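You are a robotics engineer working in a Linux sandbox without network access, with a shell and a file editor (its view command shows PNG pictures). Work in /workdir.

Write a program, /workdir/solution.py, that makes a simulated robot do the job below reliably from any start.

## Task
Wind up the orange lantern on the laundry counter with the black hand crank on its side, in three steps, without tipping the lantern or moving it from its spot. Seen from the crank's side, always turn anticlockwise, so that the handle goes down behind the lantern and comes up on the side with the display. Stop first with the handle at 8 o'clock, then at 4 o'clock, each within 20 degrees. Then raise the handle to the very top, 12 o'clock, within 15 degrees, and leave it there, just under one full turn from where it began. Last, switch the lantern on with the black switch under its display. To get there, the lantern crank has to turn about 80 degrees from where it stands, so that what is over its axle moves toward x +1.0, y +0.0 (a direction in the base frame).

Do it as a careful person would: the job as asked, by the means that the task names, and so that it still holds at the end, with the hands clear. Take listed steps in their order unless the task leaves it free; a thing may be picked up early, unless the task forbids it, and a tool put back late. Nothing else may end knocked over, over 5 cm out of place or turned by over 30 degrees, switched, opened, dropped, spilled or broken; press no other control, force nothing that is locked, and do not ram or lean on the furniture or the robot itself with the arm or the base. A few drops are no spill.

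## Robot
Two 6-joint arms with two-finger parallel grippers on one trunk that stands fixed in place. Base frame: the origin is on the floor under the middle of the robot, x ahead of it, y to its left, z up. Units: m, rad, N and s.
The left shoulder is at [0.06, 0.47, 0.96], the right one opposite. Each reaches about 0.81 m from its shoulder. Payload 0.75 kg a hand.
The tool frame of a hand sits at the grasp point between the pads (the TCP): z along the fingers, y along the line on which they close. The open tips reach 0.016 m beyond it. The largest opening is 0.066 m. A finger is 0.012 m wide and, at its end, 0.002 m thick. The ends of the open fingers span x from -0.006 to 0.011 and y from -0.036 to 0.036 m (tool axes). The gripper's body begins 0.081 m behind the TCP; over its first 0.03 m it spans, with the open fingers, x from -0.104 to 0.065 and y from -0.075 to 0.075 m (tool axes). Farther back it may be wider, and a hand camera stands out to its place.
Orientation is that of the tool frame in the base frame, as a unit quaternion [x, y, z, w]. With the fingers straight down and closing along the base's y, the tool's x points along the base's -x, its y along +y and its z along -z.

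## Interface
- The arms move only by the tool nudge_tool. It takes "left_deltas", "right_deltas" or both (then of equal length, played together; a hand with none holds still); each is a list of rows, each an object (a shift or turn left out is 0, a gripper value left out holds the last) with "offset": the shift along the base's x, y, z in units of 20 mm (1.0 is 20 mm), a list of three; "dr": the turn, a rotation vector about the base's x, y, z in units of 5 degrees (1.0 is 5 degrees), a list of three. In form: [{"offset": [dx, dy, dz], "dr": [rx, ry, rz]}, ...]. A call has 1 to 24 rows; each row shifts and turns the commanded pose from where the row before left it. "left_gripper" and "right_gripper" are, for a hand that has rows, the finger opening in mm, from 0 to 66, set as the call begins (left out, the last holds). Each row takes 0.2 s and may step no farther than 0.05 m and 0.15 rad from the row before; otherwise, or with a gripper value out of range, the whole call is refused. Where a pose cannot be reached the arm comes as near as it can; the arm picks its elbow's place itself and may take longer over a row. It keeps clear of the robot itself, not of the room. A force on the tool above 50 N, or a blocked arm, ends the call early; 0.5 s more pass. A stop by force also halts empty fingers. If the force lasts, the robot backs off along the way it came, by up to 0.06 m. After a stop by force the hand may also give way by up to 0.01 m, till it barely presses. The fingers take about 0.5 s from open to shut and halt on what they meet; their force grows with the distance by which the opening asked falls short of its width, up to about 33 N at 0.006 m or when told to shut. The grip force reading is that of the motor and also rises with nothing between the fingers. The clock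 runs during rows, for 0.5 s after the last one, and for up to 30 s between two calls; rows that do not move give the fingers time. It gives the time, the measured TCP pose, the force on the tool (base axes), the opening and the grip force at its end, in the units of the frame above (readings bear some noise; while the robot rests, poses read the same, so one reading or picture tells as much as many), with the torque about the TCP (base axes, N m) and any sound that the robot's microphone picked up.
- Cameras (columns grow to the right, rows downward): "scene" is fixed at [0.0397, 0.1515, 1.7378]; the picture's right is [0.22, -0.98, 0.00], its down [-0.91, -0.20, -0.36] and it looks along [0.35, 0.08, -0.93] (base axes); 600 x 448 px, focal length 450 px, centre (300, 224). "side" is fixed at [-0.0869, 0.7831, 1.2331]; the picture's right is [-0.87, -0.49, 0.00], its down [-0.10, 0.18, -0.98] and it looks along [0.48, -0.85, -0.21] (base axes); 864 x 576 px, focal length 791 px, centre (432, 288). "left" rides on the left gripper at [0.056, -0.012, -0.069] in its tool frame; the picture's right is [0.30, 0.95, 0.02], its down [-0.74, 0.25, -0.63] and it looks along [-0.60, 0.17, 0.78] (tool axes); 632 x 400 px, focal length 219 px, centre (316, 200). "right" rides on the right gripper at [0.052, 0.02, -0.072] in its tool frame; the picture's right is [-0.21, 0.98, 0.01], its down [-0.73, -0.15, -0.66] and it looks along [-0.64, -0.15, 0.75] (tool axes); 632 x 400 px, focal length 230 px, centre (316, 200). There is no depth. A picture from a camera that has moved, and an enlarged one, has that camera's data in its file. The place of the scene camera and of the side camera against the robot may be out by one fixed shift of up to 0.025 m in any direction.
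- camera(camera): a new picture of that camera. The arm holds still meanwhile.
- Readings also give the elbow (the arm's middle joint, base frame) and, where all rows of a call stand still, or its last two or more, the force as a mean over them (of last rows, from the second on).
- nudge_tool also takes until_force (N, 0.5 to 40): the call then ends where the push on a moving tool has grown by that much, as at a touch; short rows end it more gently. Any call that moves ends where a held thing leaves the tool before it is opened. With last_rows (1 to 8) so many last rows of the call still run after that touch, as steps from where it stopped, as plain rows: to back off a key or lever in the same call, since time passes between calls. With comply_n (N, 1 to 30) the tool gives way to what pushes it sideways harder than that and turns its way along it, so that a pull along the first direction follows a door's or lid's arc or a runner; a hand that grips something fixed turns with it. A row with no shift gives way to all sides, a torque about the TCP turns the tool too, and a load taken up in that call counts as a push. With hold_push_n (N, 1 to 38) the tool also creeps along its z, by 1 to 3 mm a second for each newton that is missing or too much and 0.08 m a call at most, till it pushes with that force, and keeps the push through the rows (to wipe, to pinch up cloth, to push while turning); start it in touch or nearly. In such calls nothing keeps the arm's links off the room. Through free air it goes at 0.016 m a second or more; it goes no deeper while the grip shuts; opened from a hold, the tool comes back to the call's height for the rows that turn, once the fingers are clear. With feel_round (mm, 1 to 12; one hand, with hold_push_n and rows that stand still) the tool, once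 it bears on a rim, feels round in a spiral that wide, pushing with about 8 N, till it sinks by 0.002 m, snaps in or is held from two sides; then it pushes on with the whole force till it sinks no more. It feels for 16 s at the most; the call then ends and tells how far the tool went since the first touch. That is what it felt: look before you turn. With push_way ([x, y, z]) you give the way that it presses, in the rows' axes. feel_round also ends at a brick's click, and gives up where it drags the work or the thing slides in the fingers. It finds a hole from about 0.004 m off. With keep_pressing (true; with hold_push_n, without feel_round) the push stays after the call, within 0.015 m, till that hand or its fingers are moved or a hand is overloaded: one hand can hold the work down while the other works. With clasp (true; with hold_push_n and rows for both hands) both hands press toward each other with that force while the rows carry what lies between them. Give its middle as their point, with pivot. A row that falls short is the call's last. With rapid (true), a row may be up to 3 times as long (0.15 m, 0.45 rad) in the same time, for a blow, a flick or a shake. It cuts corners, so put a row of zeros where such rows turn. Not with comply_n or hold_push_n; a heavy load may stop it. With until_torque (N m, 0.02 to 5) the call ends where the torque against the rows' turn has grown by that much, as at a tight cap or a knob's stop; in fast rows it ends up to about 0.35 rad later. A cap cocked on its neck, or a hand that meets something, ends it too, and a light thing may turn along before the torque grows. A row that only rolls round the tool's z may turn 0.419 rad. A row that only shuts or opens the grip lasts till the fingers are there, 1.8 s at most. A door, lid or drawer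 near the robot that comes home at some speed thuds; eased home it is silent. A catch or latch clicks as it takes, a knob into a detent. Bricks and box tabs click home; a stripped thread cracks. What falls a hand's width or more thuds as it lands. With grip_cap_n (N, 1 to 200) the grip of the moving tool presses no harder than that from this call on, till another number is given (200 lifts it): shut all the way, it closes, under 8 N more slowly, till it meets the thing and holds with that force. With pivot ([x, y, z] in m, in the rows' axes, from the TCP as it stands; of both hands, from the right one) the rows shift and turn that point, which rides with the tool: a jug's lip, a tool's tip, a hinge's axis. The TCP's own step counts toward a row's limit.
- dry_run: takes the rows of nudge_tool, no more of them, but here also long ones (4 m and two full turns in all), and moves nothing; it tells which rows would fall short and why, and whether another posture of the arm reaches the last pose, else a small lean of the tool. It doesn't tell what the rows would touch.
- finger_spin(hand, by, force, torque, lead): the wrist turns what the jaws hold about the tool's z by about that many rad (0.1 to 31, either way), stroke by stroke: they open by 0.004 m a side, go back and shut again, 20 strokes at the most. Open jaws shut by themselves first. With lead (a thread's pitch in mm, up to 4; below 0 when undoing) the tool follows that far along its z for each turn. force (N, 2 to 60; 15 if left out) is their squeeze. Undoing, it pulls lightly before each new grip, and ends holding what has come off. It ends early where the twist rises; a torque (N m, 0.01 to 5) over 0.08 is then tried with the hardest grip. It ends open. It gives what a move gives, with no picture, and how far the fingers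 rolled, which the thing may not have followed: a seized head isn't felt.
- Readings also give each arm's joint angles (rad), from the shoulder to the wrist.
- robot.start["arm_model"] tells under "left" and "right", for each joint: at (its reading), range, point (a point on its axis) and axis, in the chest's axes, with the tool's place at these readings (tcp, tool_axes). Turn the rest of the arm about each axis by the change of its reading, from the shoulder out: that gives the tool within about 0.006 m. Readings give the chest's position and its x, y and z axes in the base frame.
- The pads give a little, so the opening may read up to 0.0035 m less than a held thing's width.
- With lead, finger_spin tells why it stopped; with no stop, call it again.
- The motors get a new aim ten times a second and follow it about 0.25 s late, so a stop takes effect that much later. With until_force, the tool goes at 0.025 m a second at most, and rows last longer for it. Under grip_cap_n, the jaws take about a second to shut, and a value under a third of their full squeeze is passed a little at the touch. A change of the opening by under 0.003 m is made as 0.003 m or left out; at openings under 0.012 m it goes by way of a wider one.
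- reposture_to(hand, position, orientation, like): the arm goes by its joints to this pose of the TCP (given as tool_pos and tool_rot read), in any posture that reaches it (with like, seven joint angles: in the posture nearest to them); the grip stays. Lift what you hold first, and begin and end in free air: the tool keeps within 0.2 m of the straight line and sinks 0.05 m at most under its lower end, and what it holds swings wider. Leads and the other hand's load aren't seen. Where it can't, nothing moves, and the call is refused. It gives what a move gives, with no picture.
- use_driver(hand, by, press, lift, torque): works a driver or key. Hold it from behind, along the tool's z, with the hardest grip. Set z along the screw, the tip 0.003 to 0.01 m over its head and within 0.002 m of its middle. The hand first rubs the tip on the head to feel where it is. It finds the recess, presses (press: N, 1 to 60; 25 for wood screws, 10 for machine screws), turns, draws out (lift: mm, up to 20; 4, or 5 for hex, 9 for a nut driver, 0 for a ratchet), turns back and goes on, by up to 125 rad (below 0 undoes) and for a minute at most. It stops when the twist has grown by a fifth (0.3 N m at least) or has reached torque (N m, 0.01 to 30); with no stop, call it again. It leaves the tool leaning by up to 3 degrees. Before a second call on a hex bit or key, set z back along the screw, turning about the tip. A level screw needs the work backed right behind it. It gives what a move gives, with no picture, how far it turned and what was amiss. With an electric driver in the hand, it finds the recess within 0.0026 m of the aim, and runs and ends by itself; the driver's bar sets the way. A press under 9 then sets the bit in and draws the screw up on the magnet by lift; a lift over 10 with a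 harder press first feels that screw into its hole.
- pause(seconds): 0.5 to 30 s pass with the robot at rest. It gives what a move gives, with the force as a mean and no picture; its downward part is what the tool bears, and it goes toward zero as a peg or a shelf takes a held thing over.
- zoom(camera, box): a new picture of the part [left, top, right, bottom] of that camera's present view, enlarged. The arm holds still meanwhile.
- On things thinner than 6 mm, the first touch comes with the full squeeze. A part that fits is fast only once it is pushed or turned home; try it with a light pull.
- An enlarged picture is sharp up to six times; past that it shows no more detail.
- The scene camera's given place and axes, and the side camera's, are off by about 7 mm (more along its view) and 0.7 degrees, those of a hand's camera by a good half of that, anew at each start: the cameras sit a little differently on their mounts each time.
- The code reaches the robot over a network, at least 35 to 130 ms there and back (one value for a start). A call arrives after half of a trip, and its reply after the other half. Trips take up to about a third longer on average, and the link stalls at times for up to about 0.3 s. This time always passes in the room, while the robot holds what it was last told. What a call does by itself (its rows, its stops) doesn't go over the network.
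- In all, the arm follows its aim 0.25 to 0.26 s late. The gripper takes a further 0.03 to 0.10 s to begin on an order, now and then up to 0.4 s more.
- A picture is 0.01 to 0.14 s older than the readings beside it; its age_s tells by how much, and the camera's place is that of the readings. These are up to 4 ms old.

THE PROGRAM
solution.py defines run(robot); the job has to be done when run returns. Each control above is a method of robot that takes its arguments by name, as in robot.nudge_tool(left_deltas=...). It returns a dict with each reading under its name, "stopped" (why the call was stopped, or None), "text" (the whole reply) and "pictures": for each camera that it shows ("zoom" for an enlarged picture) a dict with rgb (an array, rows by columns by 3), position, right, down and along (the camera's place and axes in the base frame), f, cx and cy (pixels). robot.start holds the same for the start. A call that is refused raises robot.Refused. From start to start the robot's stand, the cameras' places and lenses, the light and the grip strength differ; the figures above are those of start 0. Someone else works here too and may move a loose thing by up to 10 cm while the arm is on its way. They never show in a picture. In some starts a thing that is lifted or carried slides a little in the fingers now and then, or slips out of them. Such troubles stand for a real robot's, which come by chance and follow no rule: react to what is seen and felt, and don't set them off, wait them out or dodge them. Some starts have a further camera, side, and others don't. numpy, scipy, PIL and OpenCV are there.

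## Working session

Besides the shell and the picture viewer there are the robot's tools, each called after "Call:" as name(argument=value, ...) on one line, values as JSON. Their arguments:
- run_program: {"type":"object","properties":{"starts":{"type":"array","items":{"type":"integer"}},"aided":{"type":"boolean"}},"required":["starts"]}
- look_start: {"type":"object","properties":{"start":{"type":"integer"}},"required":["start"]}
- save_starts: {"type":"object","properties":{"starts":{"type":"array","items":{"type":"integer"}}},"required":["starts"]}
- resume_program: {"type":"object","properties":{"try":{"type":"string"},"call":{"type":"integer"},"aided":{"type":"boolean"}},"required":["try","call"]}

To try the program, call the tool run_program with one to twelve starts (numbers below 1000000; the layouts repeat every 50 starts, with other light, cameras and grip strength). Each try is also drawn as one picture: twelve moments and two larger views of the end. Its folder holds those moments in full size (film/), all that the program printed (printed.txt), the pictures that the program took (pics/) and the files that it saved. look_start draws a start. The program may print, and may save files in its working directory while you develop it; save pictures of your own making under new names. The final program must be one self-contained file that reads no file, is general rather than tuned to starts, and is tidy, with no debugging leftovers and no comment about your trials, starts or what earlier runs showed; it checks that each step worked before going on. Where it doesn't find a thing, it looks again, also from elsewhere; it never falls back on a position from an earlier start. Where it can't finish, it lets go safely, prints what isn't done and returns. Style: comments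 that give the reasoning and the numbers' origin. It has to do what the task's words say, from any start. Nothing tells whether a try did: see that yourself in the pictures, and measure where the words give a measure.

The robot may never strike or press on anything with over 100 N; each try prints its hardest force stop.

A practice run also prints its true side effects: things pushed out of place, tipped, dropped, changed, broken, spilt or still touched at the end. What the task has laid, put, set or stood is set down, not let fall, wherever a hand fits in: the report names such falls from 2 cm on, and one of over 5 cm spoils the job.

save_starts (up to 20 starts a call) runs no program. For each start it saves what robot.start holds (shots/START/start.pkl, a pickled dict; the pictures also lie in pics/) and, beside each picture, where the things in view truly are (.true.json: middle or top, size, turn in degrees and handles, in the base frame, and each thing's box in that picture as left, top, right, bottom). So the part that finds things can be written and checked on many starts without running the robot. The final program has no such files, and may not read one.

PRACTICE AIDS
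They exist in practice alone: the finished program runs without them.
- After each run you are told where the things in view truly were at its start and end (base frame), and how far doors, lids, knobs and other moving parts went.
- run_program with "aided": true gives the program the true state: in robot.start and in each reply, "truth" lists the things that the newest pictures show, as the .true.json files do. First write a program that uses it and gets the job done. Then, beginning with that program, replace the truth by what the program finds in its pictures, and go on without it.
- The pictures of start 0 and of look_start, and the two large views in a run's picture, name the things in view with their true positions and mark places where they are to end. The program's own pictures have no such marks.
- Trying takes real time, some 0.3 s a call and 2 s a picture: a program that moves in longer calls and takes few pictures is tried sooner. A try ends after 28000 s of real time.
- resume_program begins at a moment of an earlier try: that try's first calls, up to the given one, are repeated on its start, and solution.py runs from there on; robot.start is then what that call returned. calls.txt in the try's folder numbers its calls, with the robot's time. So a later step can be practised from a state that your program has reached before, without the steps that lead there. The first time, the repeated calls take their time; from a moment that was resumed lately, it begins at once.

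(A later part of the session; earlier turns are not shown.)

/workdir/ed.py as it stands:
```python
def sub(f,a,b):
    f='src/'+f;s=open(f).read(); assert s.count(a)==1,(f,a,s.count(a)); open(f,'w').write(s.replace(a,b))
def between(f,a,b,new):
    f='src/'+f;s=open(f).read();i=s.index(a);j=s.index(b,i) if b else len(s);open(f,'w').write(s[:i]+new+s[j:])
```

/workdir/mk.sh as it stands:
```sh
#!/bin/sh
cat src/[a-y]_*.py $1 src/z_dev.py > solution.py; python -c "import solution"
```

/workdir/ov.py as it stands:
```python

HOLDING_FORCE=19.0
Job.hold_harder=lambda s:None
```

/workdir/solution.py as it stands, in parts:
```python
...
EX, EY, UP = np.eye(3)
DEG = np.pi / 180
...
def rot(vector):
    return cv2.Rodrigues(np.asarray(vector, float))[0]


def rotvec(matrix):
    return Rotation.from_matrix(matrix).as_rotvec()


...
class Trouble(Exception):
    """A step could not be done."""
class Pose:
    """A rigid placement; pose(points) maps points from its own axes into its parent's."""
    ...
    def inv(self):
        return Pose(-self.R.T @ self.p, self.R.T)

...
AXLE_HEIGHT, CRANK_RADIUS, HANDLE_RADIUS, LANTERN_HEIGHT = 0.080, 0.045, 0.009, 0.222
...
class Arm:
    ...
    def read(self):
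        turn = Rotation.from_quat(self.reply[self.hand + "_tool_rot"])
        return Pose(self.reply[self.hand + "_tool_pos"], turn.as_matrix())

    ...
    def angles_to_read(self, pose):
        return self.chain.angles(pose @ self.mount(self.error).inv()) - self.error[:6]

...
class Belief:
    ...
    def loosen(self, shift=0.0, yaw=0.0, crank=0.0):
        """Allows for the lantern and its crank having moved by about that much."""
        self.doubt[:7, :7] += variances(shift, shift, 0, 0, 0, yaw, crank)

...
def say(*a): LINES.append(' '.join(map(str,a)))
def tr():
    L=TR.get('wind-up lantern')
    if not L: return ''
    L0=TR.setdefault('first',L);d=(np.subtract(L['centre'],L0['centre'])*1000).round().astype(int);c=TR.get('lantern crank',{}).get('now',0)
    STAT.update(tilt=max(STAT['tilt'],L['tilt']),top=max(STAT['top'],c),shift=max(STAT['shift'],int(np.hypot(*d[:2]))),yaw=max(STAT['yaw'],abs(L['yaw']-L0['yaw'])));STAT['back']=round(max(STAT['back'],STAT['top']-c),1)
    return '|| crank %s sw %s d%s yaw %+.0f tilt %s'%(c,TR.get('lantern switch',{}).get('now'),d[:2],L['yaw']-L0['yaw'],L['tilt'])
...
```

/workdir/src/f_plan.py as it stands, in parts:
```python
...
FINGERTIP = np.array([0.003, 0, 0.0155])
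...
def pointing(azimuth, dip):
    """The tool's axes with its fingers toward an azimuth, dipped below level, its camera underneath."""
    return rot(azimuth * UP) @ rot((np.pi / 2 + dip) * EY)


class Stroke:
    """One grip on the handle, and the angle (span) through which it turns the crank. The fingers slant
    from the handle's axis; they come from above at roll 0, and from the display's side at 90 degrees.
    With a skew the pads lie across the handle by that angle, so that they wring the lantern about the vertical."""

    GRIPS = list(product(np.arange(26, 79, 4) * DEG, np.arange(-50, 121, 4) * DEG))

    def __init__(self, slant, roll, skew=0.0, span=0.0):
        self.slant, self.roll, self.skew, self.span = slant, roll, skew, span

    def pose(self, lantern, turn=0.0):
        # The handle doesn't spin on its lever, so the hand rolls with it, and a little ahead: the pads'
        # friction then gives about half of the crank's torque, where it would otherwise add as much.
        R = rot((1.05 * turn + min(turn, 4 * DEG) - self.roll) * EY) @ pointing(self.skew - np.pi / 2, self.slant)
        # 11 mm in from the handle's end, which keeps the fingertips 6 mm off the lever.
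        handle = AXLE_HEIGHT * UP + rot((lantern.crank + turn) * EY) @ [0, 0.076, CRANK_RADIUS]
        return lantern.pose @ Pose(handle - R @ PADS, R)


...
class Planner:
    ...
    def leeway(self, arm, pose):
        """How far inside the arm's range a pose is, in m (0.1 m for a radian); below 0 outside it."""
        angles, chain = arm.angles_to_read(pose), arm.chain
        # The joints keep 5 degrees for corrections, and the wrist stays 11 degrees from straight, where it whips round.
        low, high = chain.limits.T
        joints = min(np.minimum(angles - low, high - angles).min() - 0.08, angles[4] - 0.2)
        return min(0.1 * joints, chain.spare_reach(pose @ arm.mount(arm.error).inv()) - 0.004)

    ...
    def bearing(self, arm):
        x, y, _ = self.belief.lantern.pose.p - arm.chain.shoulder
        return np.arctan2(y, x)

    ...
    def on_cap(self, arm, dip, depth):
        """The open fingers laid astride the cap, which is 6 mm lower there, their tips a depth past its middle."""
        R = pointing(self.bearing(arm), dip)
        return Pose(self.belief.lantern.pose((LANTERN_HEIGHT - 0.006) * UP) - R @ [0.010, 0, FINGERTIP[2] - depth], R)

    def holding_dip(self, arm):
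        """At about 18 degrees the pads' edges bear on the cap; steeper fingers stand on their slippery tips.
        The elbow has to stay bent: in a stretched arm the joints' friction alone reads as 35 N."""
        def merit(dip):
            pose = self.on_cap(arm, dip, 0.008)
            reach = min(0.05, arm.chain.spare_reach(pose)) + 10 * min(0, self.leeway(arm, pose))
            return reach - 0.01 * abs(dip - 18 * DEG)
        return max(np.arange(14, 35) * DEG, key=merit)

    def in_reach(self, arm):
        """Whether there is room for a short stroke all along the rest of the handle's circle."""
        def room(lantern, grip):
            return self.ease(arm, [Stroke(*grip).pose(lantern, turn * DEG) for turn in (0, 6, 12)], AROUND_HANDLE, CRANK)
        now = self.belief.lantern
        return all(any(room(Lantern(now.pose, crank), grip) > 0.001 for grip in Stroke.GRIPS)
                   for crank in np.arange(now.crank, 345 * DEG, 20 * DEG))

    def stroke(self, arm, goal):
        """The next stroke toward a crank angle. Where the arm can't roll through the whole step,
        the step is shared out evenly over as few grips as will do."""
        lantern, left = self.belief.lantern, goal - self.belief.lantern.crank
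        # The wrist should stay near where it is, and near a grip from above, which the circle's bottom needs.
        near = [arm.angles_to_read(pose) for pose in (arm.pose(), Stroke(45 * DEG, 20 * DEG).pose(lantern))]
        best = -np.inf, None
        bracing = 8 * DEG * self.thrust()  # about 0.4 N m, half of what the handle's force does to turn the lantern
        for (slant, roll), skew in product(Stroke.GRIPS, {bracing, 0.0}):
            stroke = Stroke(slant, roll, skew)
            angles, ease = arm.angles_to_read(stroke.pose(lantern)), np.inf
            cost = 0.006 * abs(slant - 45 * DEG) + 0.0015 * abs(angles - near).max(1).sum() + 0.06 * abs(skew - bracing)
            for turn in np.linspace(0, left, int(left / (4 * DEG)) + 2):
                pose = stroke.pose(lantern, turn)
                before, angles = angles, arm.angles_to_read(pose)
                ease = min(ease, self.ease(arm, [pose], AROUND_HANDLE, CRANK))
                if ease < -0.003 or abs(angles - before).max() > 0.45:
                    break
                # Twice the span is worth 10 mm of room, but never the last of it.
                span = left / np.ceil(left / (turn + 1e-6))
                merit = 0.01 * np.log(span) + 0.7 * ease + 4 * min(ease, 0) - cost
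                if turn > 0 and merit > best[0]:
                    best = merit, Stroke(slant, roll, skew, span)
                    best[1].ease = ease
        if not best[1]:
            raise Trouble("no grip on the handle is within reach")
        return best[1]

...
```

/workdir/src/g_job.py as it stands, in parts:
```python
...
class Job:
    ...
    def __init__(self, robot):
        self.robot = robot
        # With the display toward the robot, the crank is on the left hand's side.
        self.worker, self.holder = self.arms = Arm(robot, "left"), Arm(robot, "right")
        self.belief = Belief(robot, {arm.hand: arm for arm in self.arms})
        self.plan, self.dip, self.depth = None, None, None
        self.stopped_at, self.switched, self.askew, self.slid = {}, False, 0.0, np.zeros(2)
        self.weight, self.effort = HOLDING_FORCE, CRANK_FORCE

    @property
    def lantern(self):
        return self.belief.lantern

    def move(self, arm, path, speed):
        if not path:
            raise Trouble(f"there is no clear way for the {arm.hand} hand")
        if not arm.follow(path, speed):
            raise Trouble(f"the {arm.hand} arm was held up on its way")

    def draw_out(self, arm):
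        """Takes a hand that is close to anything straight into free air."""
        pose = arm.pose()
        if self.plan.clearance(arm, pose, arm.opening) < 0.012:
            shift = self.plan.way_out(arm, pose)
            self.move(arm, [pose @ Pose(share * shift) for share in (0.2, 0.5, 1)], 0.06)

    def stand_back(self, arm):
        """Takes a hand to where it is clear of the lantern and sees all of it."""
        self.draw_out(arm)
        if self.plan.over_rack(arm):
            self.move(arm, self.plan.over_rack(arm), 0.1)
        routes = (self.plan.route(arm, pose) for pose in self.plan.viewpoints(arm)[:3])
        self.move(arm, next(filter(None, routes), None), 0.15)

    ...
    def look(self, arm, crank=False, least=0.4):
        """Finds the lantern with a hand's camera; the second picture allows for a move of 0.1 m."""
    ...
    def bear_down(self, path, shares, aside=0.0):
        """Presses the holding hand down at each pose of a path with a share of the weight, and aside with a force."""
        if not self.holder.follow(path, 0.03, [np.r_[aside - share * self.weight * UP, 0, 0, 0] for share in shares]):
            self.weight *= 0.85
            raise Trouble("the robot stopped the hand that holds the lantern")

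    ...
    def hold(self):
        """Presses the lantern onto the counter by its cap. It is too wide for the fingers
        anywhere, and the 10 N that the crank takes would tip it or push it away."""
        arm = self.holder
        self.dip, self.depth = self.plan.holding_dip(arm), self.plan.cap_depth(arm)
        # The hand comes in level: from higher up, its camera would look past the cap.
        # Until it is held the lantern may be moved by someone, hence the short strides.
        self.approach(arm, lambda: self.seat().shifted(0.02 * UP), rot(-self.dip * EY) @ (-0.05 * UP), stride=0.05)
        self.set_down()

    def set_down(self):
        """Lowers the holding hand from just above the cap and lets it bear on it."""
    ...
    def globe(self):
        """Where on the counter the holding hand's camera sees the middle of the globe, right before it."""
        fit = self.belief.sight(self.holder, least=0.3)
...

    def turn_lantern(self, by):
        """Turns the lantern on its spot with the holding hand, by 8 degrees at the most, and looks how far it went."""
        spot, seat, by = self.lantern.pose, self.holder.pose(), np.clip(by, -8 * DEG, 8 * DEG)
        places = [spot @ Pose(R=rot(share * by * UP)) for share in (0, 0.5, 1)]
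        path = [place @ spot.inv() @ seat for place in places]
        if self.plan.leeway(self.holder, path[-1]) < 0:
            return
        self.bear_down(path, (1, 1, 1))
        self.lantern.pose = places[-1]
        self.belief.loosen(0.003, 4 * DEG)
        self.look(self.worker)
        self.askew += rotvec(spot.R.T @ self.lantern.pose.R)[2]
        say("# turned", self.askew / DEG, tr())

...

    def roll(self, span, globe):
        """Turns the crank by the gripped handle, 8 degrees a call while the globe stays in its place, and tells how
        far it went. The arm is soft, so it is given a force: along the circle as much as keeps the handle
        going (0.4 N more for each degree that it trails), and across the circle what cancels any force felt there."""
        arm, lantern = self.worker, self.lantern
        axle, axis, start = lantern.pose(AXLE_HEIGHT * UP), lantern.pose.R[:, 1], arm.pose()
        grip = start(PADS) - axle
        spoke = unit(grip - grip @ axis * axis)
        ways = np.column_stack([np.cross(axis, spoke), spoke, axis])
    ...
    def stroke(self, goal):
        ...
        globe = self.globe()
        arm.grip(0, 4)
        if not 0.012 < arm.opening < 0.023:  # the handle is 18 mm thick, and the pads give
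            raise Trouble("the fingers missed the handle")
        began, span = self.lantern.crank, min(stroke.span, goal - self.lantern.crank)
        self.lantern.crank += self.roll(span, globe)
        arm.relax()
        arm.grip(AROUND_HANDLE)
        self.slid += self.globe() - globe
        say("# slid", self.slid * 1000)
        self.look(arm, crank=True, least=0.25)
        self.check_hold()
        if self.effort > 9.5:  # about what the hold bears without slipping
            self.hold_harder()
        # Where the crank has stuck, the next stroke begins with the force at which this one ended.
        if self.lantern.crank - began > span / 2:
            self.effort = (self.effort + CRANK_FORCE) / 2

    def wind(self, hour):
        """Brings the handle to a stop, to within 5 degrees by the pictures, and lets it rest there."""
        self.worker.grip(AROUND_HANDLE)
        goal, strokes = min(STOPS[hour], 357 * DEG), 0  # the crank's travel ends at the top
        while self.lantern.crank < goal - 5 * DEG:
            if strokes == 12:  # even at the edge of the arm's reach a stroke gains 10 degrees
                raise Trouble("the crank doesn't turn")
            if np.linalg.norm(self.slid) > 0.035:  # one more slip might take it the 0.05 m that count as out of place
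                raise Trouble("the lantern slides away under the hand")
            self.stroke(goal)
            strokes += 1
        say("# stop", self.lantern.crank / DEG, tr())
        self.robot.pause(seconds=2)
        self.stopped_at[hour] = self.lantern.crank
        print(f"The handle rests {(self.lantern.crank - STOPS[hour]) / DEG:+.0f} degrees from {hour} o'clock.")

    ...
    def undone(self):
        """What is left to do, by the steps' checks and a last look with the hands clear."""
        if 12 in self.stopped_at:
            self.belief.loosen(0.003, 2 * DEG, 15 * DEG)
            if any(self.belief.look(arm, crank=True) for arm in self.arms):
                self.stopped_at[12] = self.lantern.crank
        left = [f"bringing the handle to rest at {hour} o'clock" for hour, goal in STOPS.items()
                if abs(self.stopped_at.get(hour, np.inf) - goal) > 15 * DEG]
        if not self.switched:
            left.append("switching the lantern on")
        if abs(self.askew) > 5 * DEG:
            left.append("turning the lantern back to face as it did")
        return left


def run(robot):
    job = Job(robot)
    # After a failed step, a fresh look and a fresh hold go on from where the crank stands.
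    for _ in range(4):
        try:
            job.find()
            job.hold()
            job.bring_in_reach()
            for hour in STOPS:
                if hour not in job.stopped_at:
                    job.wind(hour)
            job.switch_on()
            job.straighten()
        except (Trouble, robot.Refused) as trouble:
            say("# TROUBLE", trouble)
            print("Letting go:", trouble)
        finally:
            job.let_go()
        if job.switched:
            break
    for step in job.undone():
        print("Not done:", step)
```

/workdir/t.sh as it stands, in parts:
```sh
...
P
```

```bash
cd /workdir && rm -rf src_049 && cp -r src src_049 && cat > e1.py <<'E'
from ed import *
f='f_plan.py'
between(f,'''        """The open fingers laid astride the cap''','''    def holding_dip''','''        """The open fingers laid astride the cap, their tips a depth past its middle, where it is 8 mm lower."""
        R, ahead = pointing(self.bearing(arm), dip), rot(self.bearing(arm) * UP)[:, 0]
        tips = self.belief.lantern.pose((LANTERN_HEIGHT - 0.008) * UP) + depth * ahead
        return Pose(tips - R @ [0.010, 0, FINGERTIP[2]], R)

''')
between(f,'''        for (slant, roll), skew in product''','''            for turn in np.linspace(0, left''','''        for (slant, roll), wring in product(Stroke.GRIPS, {bracing, 0.0}):
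            upright = np.cos(roll - 20 * DEG)  # the share of a skew that acts about the vertical
            stroke = Stroke(slant, roll, wring * upright)
            angles, ease = arm.angles_to_read(stroke.pose(lantern)), np.inf
            cost = 0.006 * abs(slant - 45 * DEG) + 0.0015 * abs(angles - near).max(1).sum()
            cost += 0.06 * abs(bracing - stroke.skew * upright)
''')
sub(f,'''With a skew the pads lie across the handle by that angle, so that they wring the lantern about the vertical."""''','''With a skew the pads lie across the handle by that angle, so that their squeeze wrings the lantern."""''')
g='g_job.py'
sub(g,'''        self.plan, self.dip, self.depth = None, None, None
        self.stopped_at, self.switched, self.askew, self.slid = {}, False, 0.0, np.zeros(2)
''','''        self.plan, self.dip, self.depth = None, None, None
        self.stopped_at, self.switched = {}, False
        # Where the lantern belongs, how far the hands have moved it from there, and the turn in that which is meant.
        self.spot, self.drift, self.meant = None, Pose(), 0.0
''')
sub(g,'''    def move(self, arm, path, speed):''','''    @property
    def askew(self):
        return rotvec(self.drift.R)[2]

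    @property
    def astray(self):
        """Whether one more slip might take the lantern the 0.05 m or 30 degrees that count as out of place."""
        return np.linalg.norm(self.drift.p[:2]) > 0.035 or abs(self.askew) > 26 * DEG

    def move(self, arm, path, speed):''')
sub(g,''' stride=0.05)
        self.set_down()
''',''' stride=0.05)
        self.set_down()
        self.spot = self.lantern.pose @ self.drift.inv()
''')
between(g,'''        spot, seat, by = ''','''    def roll(self''','''        now, seat, by = self.lantern.pose, self.holder.pose(), np.clip(by, -8 * DEG, 8 * DEG)
        places = [now @ Pose(R=rot(share * by * UP)) for share in (0, 0.5, 1)]
        path = [place @ now.inv() @ seat for place in places]
        if self.plan.leeway(self.holder, path[-1]) < 0:
            return
        self.bear_down(path, (1, 1, 1))
        self.lantern.pose = places[-1]
        self.belief.loosen(0.003, 4 * DEG)
        self.look(self.worker)
        self.drift = self.spot.inv() @ self.lantern.pose
        say("# turned", self.askew / DEG, tr())

    def bring_in_reach(self):
        """Where the crank faces so far away that part of its circle is out of reach, turns it toward
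        the working arm. That is undone at the end, and stays under the 30 degrees that count as out of place."""
        for _ in range(3):
            if abs(self.askew) > 15 * DEG or self.plan.in_reach(self.worker):
                return
            x, y, _ = self.lantern.pose.inv()(self.worker.chain.shoulder)
            self.turn_lantern(np.arctan2(-x, y))
            self.meant = self.askew

    def straighten(self, meant=0.0, within=4 * DEG):
        """Turns the lantern back to face as it is meant to; the pictures tell that to about 2 degrees."""
        for _ in range(4):
            if abs(self.askew - meant) > within:
                self.stand_back(self.worker)
                self.turn_lantern(meant - self.askew)

''')
sub(g,'''        self.slid += self.globe() - globe
        say("# slid", self.slid * 1000)
        self.look(arm, crank=True, least=0.25)
''','''        self.look(arm, crank=True, least=0.25)
        self.drift = self.spot.inv() @ self.lantern.pose
        self.plan.braced |= abs(self.askew - self.meant) > 4 * DEG
        say("# slid", self.drift.p[:2] * 1000, "%.1f" % (self.askew / DEG))
''')
between(g,'''            if np.linalg.norm(self.slid) > 0.035''','''            self.stroke(goal)''','''            self.straighten(self.meant, 9 * DEG)
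            if self.astray:
                raise Trouble("the lantern slides away under the hand")
''')
sub(g,'''        if abs(self.askew) > 5 * DEG:
            left.append("turning the lantern back to face as it did")''','''        if self.astray or abs(self.askew) > 10 * DEG:
            left.append("leaving the lantern on its spot, facing as it did")''')
sub(g,'''        if job.switched:
            break''','''        if job.switched or job.astray:
            break''')
E
python e1.py && ./mk.sh ov.py && grep -n "slid\b\|askew" solution.py
```

```text
380:    outline is slid up to reach (m) across a small copy of the view, and the best few are fitted in full."""
903:        the stroke. It is only braced against once the lantern has slid, since that costs reach and time."""
1001:    def askew(self):
1007:        return np.linalg.norm(self.drift.p[:2]) > 0.035 or abs(self.askew) > 26 * DEG
1153:        say("# turned", self.askew / DEG, tr())
1159:            if abs(self.askew) > 15 * DEG or self.plan.in_reach(self.worker):
1163:            self.meant = self.askew
1168:            if abs(self.askew - meant) > within:
1170:                self.turn_lantern(meant - self.askew)
1238:        self.plan.braced |= abs(self.askew - self.meant) > 4 * DEG
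1239:        say("# slid", self.drift.p[:2] * 1000, "%.1f" % (self.askew / DEG))
1333:        if self.astray or abs(self.askew) > 10 * DEG:
```

Call:
run_program(starts=[102], aided=true)

```text
start 102: the program ran to its end; ended at 40 s after 24 calls; force stops 0; side effects: none; picture: runs/050_start102/film.png
truly, at the start (base frame, m): lantern crank middle [0.412, 0.158, 0.981], turned to 40.0 degrees (shut 0.0, open 360.0); lantern switch middle [0.418, 0.064, 0.919], turned to -10.0 degrees (shut -10.0, open 10.0); wind-up lantern middle [0.447, 0.104, 0.986], turned -37.0 degrees; canvas shoe middle [0.469, -0.239, 0.912], turned 3.0 degrees; hand towel middle [0.466, 0.59, 0.936], its own corners [[0.298, 0.548, 0.818], [0.617, 0.595, 0.808], [0.627, 0.612, 0.84], [0.311, 0.596, 0.82]], 12% lying open; shoe dryer button middle [0.575, -0.266, 0.895], slid to -0.0 (shut 0.0, open 0.003); tea towel middle [0.61, 0.521, 1.188], its own corners [[0.467, 0.502, 1.085], [0.741, 0.519, 1.094], [0.746, 0.55, 1.087], [0.476, 0.523, 1.096]], 12% lying open
truly, at the end (base frame, m): lantern crank middle [0.413, 0.158, 0.981], turned to 40.0 degrees (shut 0.0, open 360.0); lantern switch middle [0.417, 0.064, 0.919], turned to -10.0 degrees (shut -10.0, open 10.0); wind-up lantern middle [0.448, 0.103, 0.986], turned -38.0 degrees; canvas shoe middle [0.469, -0.239, 0.912], turned 3.0 degrees; tea towel middle [0.61, 0.521, 1.188], its own corners [[0.467, 0.502, 1.085], [0.741, 0.519, 1.094], [0.746, 0.55, 1.087], [0.476, 0.523, 1.096]], 12% lying open
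truly, parts that move: lantern crank turns from 0 (shut) to 360 (open) degrees: 40 at the start, 40 to 40 on the way, 40 at the end; lantern switch turns from -10 (shut) to 10 (open) degrees: -10 at the start, -10 to -10 on the way, -10 at the end; shoe dryer button slides from 0 (shut) to 3 (open) mm: -0 at the start, -0 to -0 on the way, -0 at the end
Traceback (most recent call last):
  File "solution.py", line 1408, in run
    try: _run(Spy(robot))
         ~~~~^^^^^^^^^^^^
  File "solution.py", line 1348, in run
    job.wind(hour)
    ~~~~~~~~^^^^^^
  File "solution.py", line 1257, in wind
    self.stroke(goal)
    ~~~~~~~~~~~^^^^^^
  File "solution.py", line 1218, in stroke
    stroke = self.plan.stroke(arm, goal)
  File "solution.py", line 958, in stroke
    best = merit, Stroke(slant, roll, skew, span)
                                      ^^^^
NameError: name 'skew' is not defined

{'tilt': 0, 'back': 0, 'top': 40.0, 'shift': 1, 'yaw': 1.0, 't': 39.9} || crank 40.0 sw -10.0 d[ 1 -1] yaw -1 tilt 0 [] []
```

```bash
cd /workdir && cat > lint.py <<'E'
import ast,builtins,symtable,sys,re
src=open('solution.py').read().split('# ---- development wrapper')[0]
top=symtable.symtable(src,'s','exec');G={s.get_name() for s in top.get_symbols() if s.is_assigned() or s.is_imported()}|set(dir(builtins))|{'say','tr'}
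used=set()
def walk(t):
    for s in t.get_symbols():
        if s.is_global() and s.is_referenced():
            used.add(s.get_name())
            if s.get_name() not in G: print('UNDEFINED',t.get_name(),s.get_name())
    for c in t.get_children(): walk(c)
walk(top)
for s in top.get_symbols():
    if (s.is_assigned() or s.is_imported()) and s.get_name() not in used and s.get_name()!='run': print('unused global',s.get_name())
T=ast.parse(src);loads={n.attr for n in ast.walk(T) if isinstance(n,ast.Attribute) and isinstance(n.ctx,ast.Load)}
defs=set()
for c in T.body:
    if isinstance(c,ast.ClassDef):
        own={m.name for m in c.body if isinstance(m,ast.FunctionDef)}|{n.attr for n in ast.walk(c) if isinstance(n,ast.Attribute) and isinstance(n.ctx,ast.Store)}|{t.id for m in c.body if isinstance(m,ast.Assign) for t in m.targets if isinstance(t,ast.Name)}
        for n in own:
            if n not in loads and not n.startswith('__'): print('unused member',c.name,n)
        if not c.bases:
            for n in ast.walk(c):
                if isinstance(n,ast.Attribute) and isinstance(n.value,ast.Name) and n.value.id=='self' and n.attr not in own: print('UNDEFINED self.',c.name,n.attr)
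for f in ast.walk(T):
    if isinstance(f,ast.FunctionDef):
        st={n.id for n in ast.walk(f) if isinstance(n,ast.Name) and isinstance(n.ctx,ast.Store)}|{a.arg for a in f.args.args}
        ld={n.id for n in ast.walk(f) if isinstance(n,ast.Name) and isinstance(n.ctx,ast.Load)}
        for n in st-ld-{'_','self'}: print('unused local',f.name,n)
for i,l in enumerate(src.split('\n')):
    if len(l)>122 and 'say(' not in l: print('long',i+1,len(l))
E
echo 'python lint.py' >> mk.sh
python - <<'E'
from ed import *
sub('f_plan.py','Stroke(slant, roll, skew, span)','Stroke(slant, roll, stroke.skew, span)')
E
./mk.sh ov.py
```

```text
unused member Fit support
```

Call:
run_program(starts=[102], aided=true)

```text
start 102: the program ran to its end; ended at 375 s after 262 calls; force stops 0; side effects: none; picture: runs/051_start102/film.png
truly, at the start (base frame, m): lantern crank middle [0.412, 0.158, 0.981], turned to 40.0 degrees (shut 0.0, open 360.0); lantern switch middle [0.418, 0.064, 0.919], turned to -10.0 degrees (shut -10.0, open 10.0); wind-up lantern middle [0.447, 0.104, 0.986], turned -37.0 degrees; canvas shoe middle [0.469, -0.239, 0.912], turned 3.0 degrees; hand towel middle [0.466, 0.59, 0.936], its own corners [[0.298, 0.548, 0.818], [0.617, 0.595, 0.808], [0.627, 0.612, 0.84], [0.311, 0.596, 0.82]], 12% lying open; shoe dryer button middle [0.575, -0.266, 0.895], slid to -0.0 (shut 0.0, open 0.003); tea towel middle [0.61, 0.521, 1.188], its own corners [[0.467, 0.502, 1.085], [0.741, 0.519, 1.094], [0.746, 0.55, 1.087], [0.476, 0.523, 1.096]], 12% lying open
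truly, at the end (base frame, m): lantern crank middle [0.395, 0.132, 0.989], turned to 355.9 degrees (shut 0.0, open 360.0); lantern switch middle [0.415, 0.058, 0.92], turned to 10.0 degrees (shut -10.0, open 10.0); wind-up lantern middle [0.445, 0.097, 0.986], turned -37.0 degrees; canvas shoe middle [0.469, -0.239, 0.912], turned 3.0 degrees; tea towel middle [0.61, 0.521, 1.188], its own corners [[0.467, 0.502, 1.085], [0.741, 0.519, 1.094], [0.746, 0.55, 1.087], [0.476, 0.523, 1.096]], 12% lying open
truly, parts that move: lantern crank turns from 0 (shut) to 360 (open) degrees: 40 at the start, 38.8 to 355.9 on the way, 355.9 at the end; lantern switch turns from -10 (shut) to 10 (open) degrees: -10 at the start, -10 to 10 on the way, 10 at the end; shoe dryer button slides from 0 (shut) to 3 (open) mm: -0 at the start, -0 to -0 on the way, -0 at the end; sewing drawer slides from 0 (shut) to 390 (open) mm: 0 at the start, 0 to 0 on the way, 0 at the end
The handle rests -3 degrees from 8 o'clock.
The handle rests +0 degrees from 4 o'clock.
The handle rests -4 degrees from 12 o'clock.
The switch has clicked over.
{'tilt': 0, 'back': 1.2, 'top': 355.9, 'shift': 9, 'yaw': 7.0, 't': 375.4} || crank 355.9 sw 10.0 d[-2 -7] yaw +0 tilt 0 [] ['pressed 3 [-53.7  -0.6  57.1] ']
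```

```bash
cd /workdir && ./t.sh '051*' | sed -E 's/ w 0\.[0-9]+//; s/ q0\.[0-9]+ n[0-9]+//' | cut -c1-230 | head -90
```

```text
  sweep q0.71 crank 41.0 c 40.0 d[0 0] yaw +0
# held 18.0 0.008 [ 2.5 1.6 22.7] gap 0.05751704673573176  seat [0.4 0.3 0.1] 
STROKE 38/110:80 e10 False
 8.0 t 3.3 ro 9.4 P [7. 0. 0.] felt [ 9.4 -1.6 -0.1] r 47.0 a 75.6 c 40.5 d[ 0 -1] yaw +0 g 0.1
 11.3 t 6.3 ro 18.7 P [8.9 0.8 0.1] felt [10.9 -0.1 -1.2] r 48.2 a 75.8 c 41.5 d[ 0 -1] yaw +0 g 0.1
 14.3 t 12.6 ro 28.0 P [10.9 0.9 0.7] felt [10.2 -2.6 -0.2] r 48.4 a 75.9 c 46.3 d[ 0 -1] yaw +0 g 0.1
 20.6 t 20.5 ro 37.4 P [11.6 2.2 0.8] felt [ 9.6 -2.7 1.5] r 48.4 a 75.9 c 54.1 d[ 0 -1] yaw +0 g 0.2
 28.5 t 29.2 ro 46.7 P [11.6 3.5 0. ] felt [10.3 -0.1 -0.1] r 48.5 a 76.1 c 62.5 d[ 0 -1] yaw +0 g 0.1
 37.2 t 37.9 ro 56.2 P [11.3 3.6 0.1] felt [9.4 0.1 0.6] r 48.4 a 75.8 c 71.0 d[ 0 -1] yaw +0 g 0.2
 45.9 t 44.7 ro 65.6 P [11. 3.5 -0.3] felt [11.7 -0.6 0.6] r 48.6 a 76.2 c 77.1 d[ 0 -1] yaw +0 g 0.2
 52.7 t 51.0 ro 74.9 P [11.5 3.8 -0.5] felt [11. 0.6 -0.2] r 48.7 a 76.0 c 82.2 d[ 0 -1] yaw +0 g 0.2
 59.0 t 58.3 ro 84.5 P [12.2 3.5 -0.5] felt [10.6 -0. 0.3] r 48.7 a 75.9 c 89.1 d[ 0 -1] yaw +0 g 0.2
 66.3 t 67.2 ro 93.6 P [12.5 3.6 -0.6] felt [ 7.9 -0.7 1.2] r 48.8 a 76.1 c 97.8 d[ 0 -1] yaw +0 g 0.2
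 75.2 t 73.9 ro 102.8 P [12.1 3.9 -1.2] felt [10. -2.5 -1. ] r 48.4 a 76.2 c 103.5 d[ 0 -1] yaw +0 g 0.4  sweep q0.74 crank 103.7 c 103.6 d[ 0 -1] yaw +0  slid [ 0.9 -1.2] 0.3  seat [ 0.5 0.2 -0.1] 
STROKE 42/62:16 e11 True
 8.0 t 6.4 ro 9.2 P [9.8 0. 0. ] felt [10.3 -0.6 -0.1] r 44.3 a 76.0 c 108.9 d[ 0 -1] yaw +0 g 0.1
 14.4 t 14.4 ro 18.6 P [10.5 0.3 0.1] felt [10.3 -0.4 -0.8] r 44.7 a 76.0 c 116.9 d[ 0 -1] yaw +0 g 0.1  sweep q0.76 crank 117.1 c 117.0 d[ 0 -1] yaw +0  slid [ 0.9 -1.2] 0.5  seat [ 0.5 0.2 -0.1] 
# stop 117.06899942575447 c 117.0 d[ 0 -1] yaw +0
STROKE 34/50:41 e9 True
 8.0 t 8.4 ro 9.1 P [8.7 0. 0. ] felt [ 9. -1.7 0.3] r 44.2 a 76.5 c 124.2 d[ 0 -1] yaw +0 g 0.2
 16.4 t 17.1 ro 18.7 P [ 8.6 0.8 -0.1] felt [ 7.5 1. -0.9] r 44.1 a 76.4 c 132.8 d[-1 -1] yaw +0 g 0.3
 25.1 t 23.0 ro 28.1 P [8.3 0.3 0.3] felt [ 9.4 1.1 -0.8] r 44.1 a 76.2 c 137.3 d[ 0 -1] yaw +1 g 0.8
 31.0 t 34.0 ro 37.8 P [ 9.1 -0.2 0.7] felt [ 6.7 2.5 -0.2] r 42.7 a 76.6 c 143.0 d[-1 -3] yaw +3 g 2.8
 41.0 t 42.2 ro 46.9 P [ 7.9 -1.5 0.8] felt [7.2 3.7 1.8] r 42.1 a 77.6 c 143.1 d[-3 -5] yaw +5 g 5.7  sweep q0.73 crank 143.5 c 143.1 d[-4 -5] yaw +5  slid [-3.9 -1.5] 5.5  seat [ 2.2 3.9 -0.8] 
# held 18.0 -0.012 [-1.1 -1.8 21.6] gap 0.053901797008066396  seat [-0.9 -0.2 0.5] 
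STROKE 34/54:48 e6 True
 8.0 t 6.9 ro 9.4 P [7.5 0. 0. ] felt [ 6.9 0.1 -0. ] r 46.0 a 76.8 c 149.7 d[-4 -7] yaw +4 g 0.2
 14.9 t 12.9 ro 19.5 P [ 7.9 -0. 0. ] felt [ 8.2 2. -1.1] r 46.1 a 76.3 c 153.3 d[-4 -8] yaw +5 g 0.9
 20.9 t 21.4 ro 29.7 P [ 8.7 -1. 0.5] felt [8. 3.4 1.4] r 46.7 a 76.3 c 161.3 d[-4 -8] yaw +6 g 0.9
 29.4 t 26.5 ro 39.8 P [ 8.5 -2.7 -0.1] felt [7. 0.3 3.5] r 48.0 a 76.7 c 165.7 d[-4 -8] yaw +6 g 0.8
 34.5 t 34.8 ro 49.8 P [ 9.7 -2.9 -1.9] felt [ 5.4 -0.9 5.5] r 48.6 a 76.8 c 173.9 d[-5 -8] yaw +5 g 0.8
 42.8 t 42.8 ro 59.8 P [ 9.6 -2.4 -4.6] felt [ 6.7 -1.4 -1.5] r 49.1 a 77.1 c 181.7 d[-5 -8] yaw +5 g 0.8  sweep q0.72 crank 182.0 c 181.9 d[-5 -7] yaw +5  slid [-8.9 -2.9] 5.1  seat [-0.3 1. 0.3] 
STROKE 34/30:29 e7 True
 8.0 t 6.4 ro 9.8 P [8.3 0. 0. ] felt [ 7.5 -2.1 3.2] r 46.3 a 77.0 c 187.8 d[-5 -8] yaw +5 g 0.1
 14.4 t 13.7 ro 19.9 P [ 8.9 1.1 -1.6] felt [ 6.7 -2.6 3.5] r 46.7 a 76.9 c 195.5 d[-5 -8] yaw +5 g 0.1
 21.7 t 22.4 ro 29.9 P [ 9.2 2.4 -3.3] felt [ 7. -1.8 0. ] r 47.2 a 76.9 c 203.9 d[-5 -8] yaw +5 g 0.3
 29.0 t 26.6 ro 38.4 P [ 8.9 3.3 -3.4] felt [ 8.5 -0.6 -0. ] r 47.9 a 76.7 c 208.1 d[-5 -8] yaw +5 g 0.3  sweep q0.66 crank 207.9 c 208.2 d[-5 -7] yaw +5  slid [-9.1 -2.8] 5.3  seat [-0.1 1. 0.2] 
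STROKE 34/26:32 e8 True
 8.0 t 6.8 ro 9.4 P [8.4 0. 0. ] felt [ 6.4 -3.4 4.2] r 45.8 a 76.0 c 214.6 d[-5 -8] yaw +6 g 0.3
 14.8 t 15.2 ro 18.8 P [ 8.9 1.7 -2.1] felt [ 8. -2.7 2.8] r 45.9 a 76.1 c 223.4 d[-5 -8] yaw +6 g 0.3
 23.2 t 23.5 ro 28.0 P [ 8.7 3. -3.5] felt [ 8. -1.9 4.3] r 46.2 a 75.9 c 231.7 d[-5 -8] yaw +6 g 0.3
 31.5 t 32.7 ro 37.5 P [ 8.6 4. -5.6] felt [ 8.5 -1. 0.4] r 46.6 a 75.4 c 240.7 d[-5 -8] yaw +6 g 0.5  sweep q0.72 crank 240.3 c 240.8 d[-5 -8] yaw +6  slid [-9.2 -3.5] 6.5  seat [-0.3 1.4 0.1] 
# stop 240.34323923121846 c 240.8 d[-5 -8] yaw +6
# held 18.0 0.008 [ 4.5 10.9 26.3] gap 0.05758715245771424  seat [0.5 0.3 0.5] 
STROKE 26/30:39 e8 True
 8.0 t 2.3 ro 9.4 P [7.6 0. 0. ] felt [ 9.8 -0.5 3.3] r 45.9 a 75.1 c 240.8 d[-5 -8] yaw +6 g 0.2
 10.3 t 7.8 ro 19.0 P [ 9.8 0.2 -1.6] felt [11. -3.2 3.2] r 45.9 a 74.8 c 245.6 d[-4 -8] yaw +7 g 0.5
 15.8 t 16.3 ro 28.5 P [10.8 1.8 -3.2] felt [10.4 -2.3 3.3] r 46.3 a 74.6 c 253.8 d[-4 -9] yaw +7 g 0.7
 24.3 t 25.1 ro 38.4 P [10.7 3. -4.9] felt [10.7 -2. 0.3] r 46.3 a 74.2 c 263.0 d[-4 -9] yaw +7 g 0.9
 33.1 t 34.3 ro 48.6 P [10.3 4. -5. ] felt [11.7 -1.1 3.1] r 46.6 a 74.4 c 272.6 d[-4 -9] yaw +7 g 1.0  sweep q0.71 crank 273.4 c 272.7 d[-4 -9] yaw +7  slid [-8.4 -3.4] 7.5  seat [0.6 0.9 0.1] 
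STROKE 26/102:42 e8 True
 8.0 t 3.5 ro 9.1 P [8.4 0. 0. ] felt [10.7 0.3 0.5] r 43.3 a 75.5 c 276.0 d[-4 -9] yaw +7 g 0.0
 11.5 t 3.7 ro 18.1 P [10.2 -0.1 -0.2] felt [13.5 0.5 0.3] r 42.1 a 75.4 c 276.9 d[-4 -9] yaw +7 g 0.4
 11.7 t 11.0 ro 27.5 P [13.3 -0.4 -0.4] felt [14.2 -1. -1. ] r 41.9 a 75.6 c 284.3 d[-4 -9] yaw +7 g 0.4
 19.0 t 16.9 ro 37.1 P [13.6 0.1 0.1] felt [15.9 -0.3 0. ] r 41.3 a 75.4 c 290.4 d[-4 -9] yaw +7 g 0.4
 24.9 t 24.6 ro 46.4 P [14.5 0.3 0.1] felt [16.2 -0.4 1.3] r 41.2 a 75.6 c 298.7 d[-4 -9] yaw +7 g 0.4
 32.6 t 33.4 ro 55.6 P [14.6 0.5 -0.5] felt [15.1 0.2 1.7] r 41.0 a 75.7 c 307.4 d[-4 -9] yaw +7 g 0.4
 41.4 t 42.3 ro 65.0 P [14.3 0.4 -1.4] felt [14.5 -1.4 0.1] r 40.7 a 75.5 c 316.4 d[-4 -9] yaw +7 g 0.9  sweep q0.72 crank 316.5 c 316.5 d[-4 -9] yaw +7  slid [-8.1 -3.3] 7.5  seat [1.2 0.7 0.1] 
STROKE 30/118:40 e10 True
 8.0 t 11.2 ro 9.6 P [10.5 0. 0. ] felt [10. 1.2 0.3] r 41.5 a 77.1 c 316.5 d[-4 -9] yaw +7 g 0.1
 19.2 t 18.7 ro 18.7 P [ 9.2 -0.6 -0.2] felt [ 9.5 3.1 -0.4] r 39.3 a 77.5 c 319.6 d[-4 -9] yaw +5 g 0.8  sweep q0.72 crank 319.9 c 319.6 d[-3 -9] yaw +5  slid [-7.3 -3.5] 5.7  seat [ 1.1 -0.1 0.2] 
STROKE 34/118:37 e10 True
 8.0 t 8.0 ro 9.3 P [9.2 0. 0. ] felt [9.1 1.5 1. ] r 43.9 a 77.2 c 325.7 d[-3 -8] yaw +4 g 0.5
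 16.0 t 18.4 ro 18.3 P [ 9.2 -0.8 -0.5] felt [9. 1.4 0.1] r 41.4 a 77.5 c 326.9 d[-3 -8] yaw +4 g 0.7
 26.4 t 29.8 ro 27.1 P [ 8.2 -1.5 -0.5] felt [ 8.1 2.9 -0.4] r 38.2 a 78.3 c 327.0 d[-2 -7] yaw +0 g 2.5  sweep q0.69 crank 327.8 c 327.0 d[-2 -7] yaw +0  slid [-4.9 -3.9] 1.2  seat [ 0.6 -2.6 0.7] 
STROKE 26/26:29 e4 True
 8.0 t 3.9 ro 8.4 P [8.2 0. 0. ] felt [ 8.3 -5.6 0.8] r 44.4 a 76.9 c 331.4 d[-2 -6] yaw +0 g 0.5
 11.9 t 10.8 ro 16.4 P [ 9.9 2.8 -0.4] felt [9.4 2. 1.5] r 44.7 a 76.4 c 338.6 d[-1 -6] yaw +0 g 0.4
 18.8 t 17.9 ro 24.3 P [10.3 1.8 -1.1] felt [9.6 2.4 1.6] r 44.5 a 76.6 c 345.5 d[-1 -6] yaw +0 g 0.4
 25.9 t 24.7 ro 32.0 P [10.7 0.6 -1.9] felt [9.5 3.6 0.3] r 44.8 a 76.4 c 352.2 d[-1 -6] yaw +0 g 0.5
 29.2 t 27.9 ro 36.3 P [11.1 -1.2 -2.1] felt [8.2 4.3 1.2] r 44.7 a 76.7 c 355.8 d[-2 -6] yaw +0 g 0.8  sweep q0.71 crank 356.0 c 355.9 d[-2 -6] yaw +0  slid [-4.7 -4. ] 0.4  seat [ 0.3 -2.7 0.6] 
# stop 355.9875370798624 c 355.9 d[-2 -6] yaw +0
# press left [-20. 20. -45.]
NOTE None {'heard': 'click'}
# pressed 3 [-53.7 -0.6 57.1] c 355.9 sw 10.0 d[-2 -6] yaw +0  sweep q0.65 crank 356.3 c 355.9 sw 10.0 d[-2 -7] yaw +0
```

```bash
cd /workdir && sed -i 's/19.0/11.0/' ov.py && ./mk.sh ov.py
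```

```text
unused member Fit support
```

Call:
run_program(starts=[102], aided=true)

```text
start 102: the program ran to its end; ended at 473 s after 315 calls; force stops 0; side effects: none; picture: runs/052_start102/film.png
truly, at the start (base frame, m): lantern crank middle [0.412, 0.158, 0.981], turned to 40.0 degrees (shut 0.0, open 360.0); lantern switch middle [0.418, 0.064, 0.919], turned to -10.0 degrees (shut -10.0, open 10.0); wind-up lantern middle [0.447, 0.104, 0.986], turned -37.0 degrees; canvas shoe middle [0.469, -0.239, 0.912], turned 3.0 degrees; hand towel middle [0.466, 0.59, 0.936], its own corners [[0.298, 0.548, 0.818], [0.617, 0.595, 0.808], [0.627, 0.612, 0.84], [0.311, 0.596, 0.82]], 12% lying open; shoe dryer button middle [0.575, -0.266, 0.895], slid to -0.0 (shut 0.0, open 0.003); tea towel middle [0.61, 0.521, 1.188], its own corners [[0.467, 0.502, 1.085], [0.741, 0.519, 1.094], [0.746, 0.55, 1.087], [0.476, 0.523, 1.096]], 12% lying open
truly, at the end (base frame, m): lantern crank middle [0.391, 0.132, 0.989], turned to 353.4 degrees (shut 0.0, open 360.0); lantern switch middle [0.414, 0.059, 0.92], turned to 10.0 degrees (shut -10.0, open 10.0); wind-up lantern middle [0.442, 0.099, 0.986], turned -36.0 degrees; canvas shoe middle [0.469, -0.239, 0.912], turned 3.0 degrees; tea towel middle [0.61, 0.521, 1.188], its own corners [[0.467, 0.502, 1.085], [0.741, 0.519, 1.094], [0.746, 0.55, 1.087], [0.476, 0.523, 1.096]], 12% lying open
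truly, parts that move: lantern crank turns from 0 (shut) to 360 (open) degrees: 40 at the start, 40 to 353.4 on the way, 353.4 at the end; lantern switch turns from -10 (shut) to 10 (open) degrees: -10 at the start, -10 to 10 on the way, 10 at the end; shoe dryer button slides from 0 (shut) to 3 (open) mm: -0 at the start, -0 to -0 on the way, -0 at the end; sewing drawer slides from 0 (shut) to 390 (open) mm: 0 at the start, 0 to 0 on the way, 0 at the end
The handle rests -2 degrees from 8 o'clock.
The handle rests -5 degrees from 4 o'clock.
The handle rests -6 degrees from 12 o'clock.
The switch has clicked over.
{'tilt': 1, 'back': 1.2, 'top': 353.4, 'shift': 18, 'yaw': 11.0, 't': 473.2} || crank 353.4 sw 10.0 d[-5 -5] yaw +1 tilt 0 [] ['pressed 3 [-55.4   0.   55.2] ']
```

```bash
cd /workdir && grep -E "^# (turned|held|stop|TROUBLE|LOOK)" runs/052*/trace.txt | cut -c1-150; grep -c STROKE runs/052*/trace.txt; grep -E "^(STROKE|# stop)" runs/052*/trace.txt | cut -c1-30 | tr '\n' ';'; ./mk.sh
```

```text
# held 18.0 0.008 [-3.3 -6.8 11. ] gap 0.03287726978734075
# stop 117.52940622774935 || crank 117.4 sw -10.0 d[-2  0] yaw +1 tilt 0
# held 18.0 -0.012 [-2.  -2.5 13.8] gap 0.03086934409939094
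# held 18.0 -0.012 [-2.2 -1.2 16.1] gap 0.03169400586548182
# stop 235.1817001861851 || crank 234.9 sw -10.0 d[-11 -13] yaw +11 tilt 0
# turned 10.111035687661635 || crank 234.9 sw -10.0 d[-11 -12] yaw +10 tilt 0
# turned 9.635679398469671 || crank 234.9 sw -10.0 d[-11 -12] yaw +10 tilt 0
# turned 8.580052155801841 || crank 234.9 sw -10.0 d[-11 -11] yaw +9 tilt 0
# held 18.0 -0.012 [-0.3  3.3 16.2] gap 0.03268956213114305
# turned 10.150983547576347 || crank 295.7 sw -10.0 d[-10 -12] yaw +10 tilt 0
# turned 9.865027724103006 || crank 295.6 sw -10.0 d[-10 -11] yaw +10 tilt 0
# turned 9.69323925423699 || crank 295.6 sw -10.0 d[-10 -11] yaw +10 tilt 0
# turned 8.480341423055142 || crank 295.6 sw -10.0 d[ -9 -10] yaw +9 tilt 0
# held 18.0 0.008 [ 0.4  0.9 13.4] gap 0.03370580747106532
# stop 354.4879710883839 || crank 353.4 sw -10.0 d[-5 -5] yaw +1 tilt 0
13
STROKE 38/110:80 e10 False;STROKE 38/98:67 e10 True;STROKE 46/58:5 e12 True;# stop 117.52940622774935 || c;STROKE 34/50:41 e9 True;STROKE 34/54:50 e6 True;STROKE 34/50:46 e5 True;STROKE 34/38:38 e4 True;STROKE 34/34:42 e7 True;STROKE 46/66:6 e11 True;# stop 235.1817001861851 || cr;STROKE 26/50:61 e5 False;STROKE 46/-46:61 e11 False;STROKE 46/-22:9 e9 True;STROKE 46/-22:13 e9 True;# stop 354.4879710883839 || cr;unused member Fit support
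```

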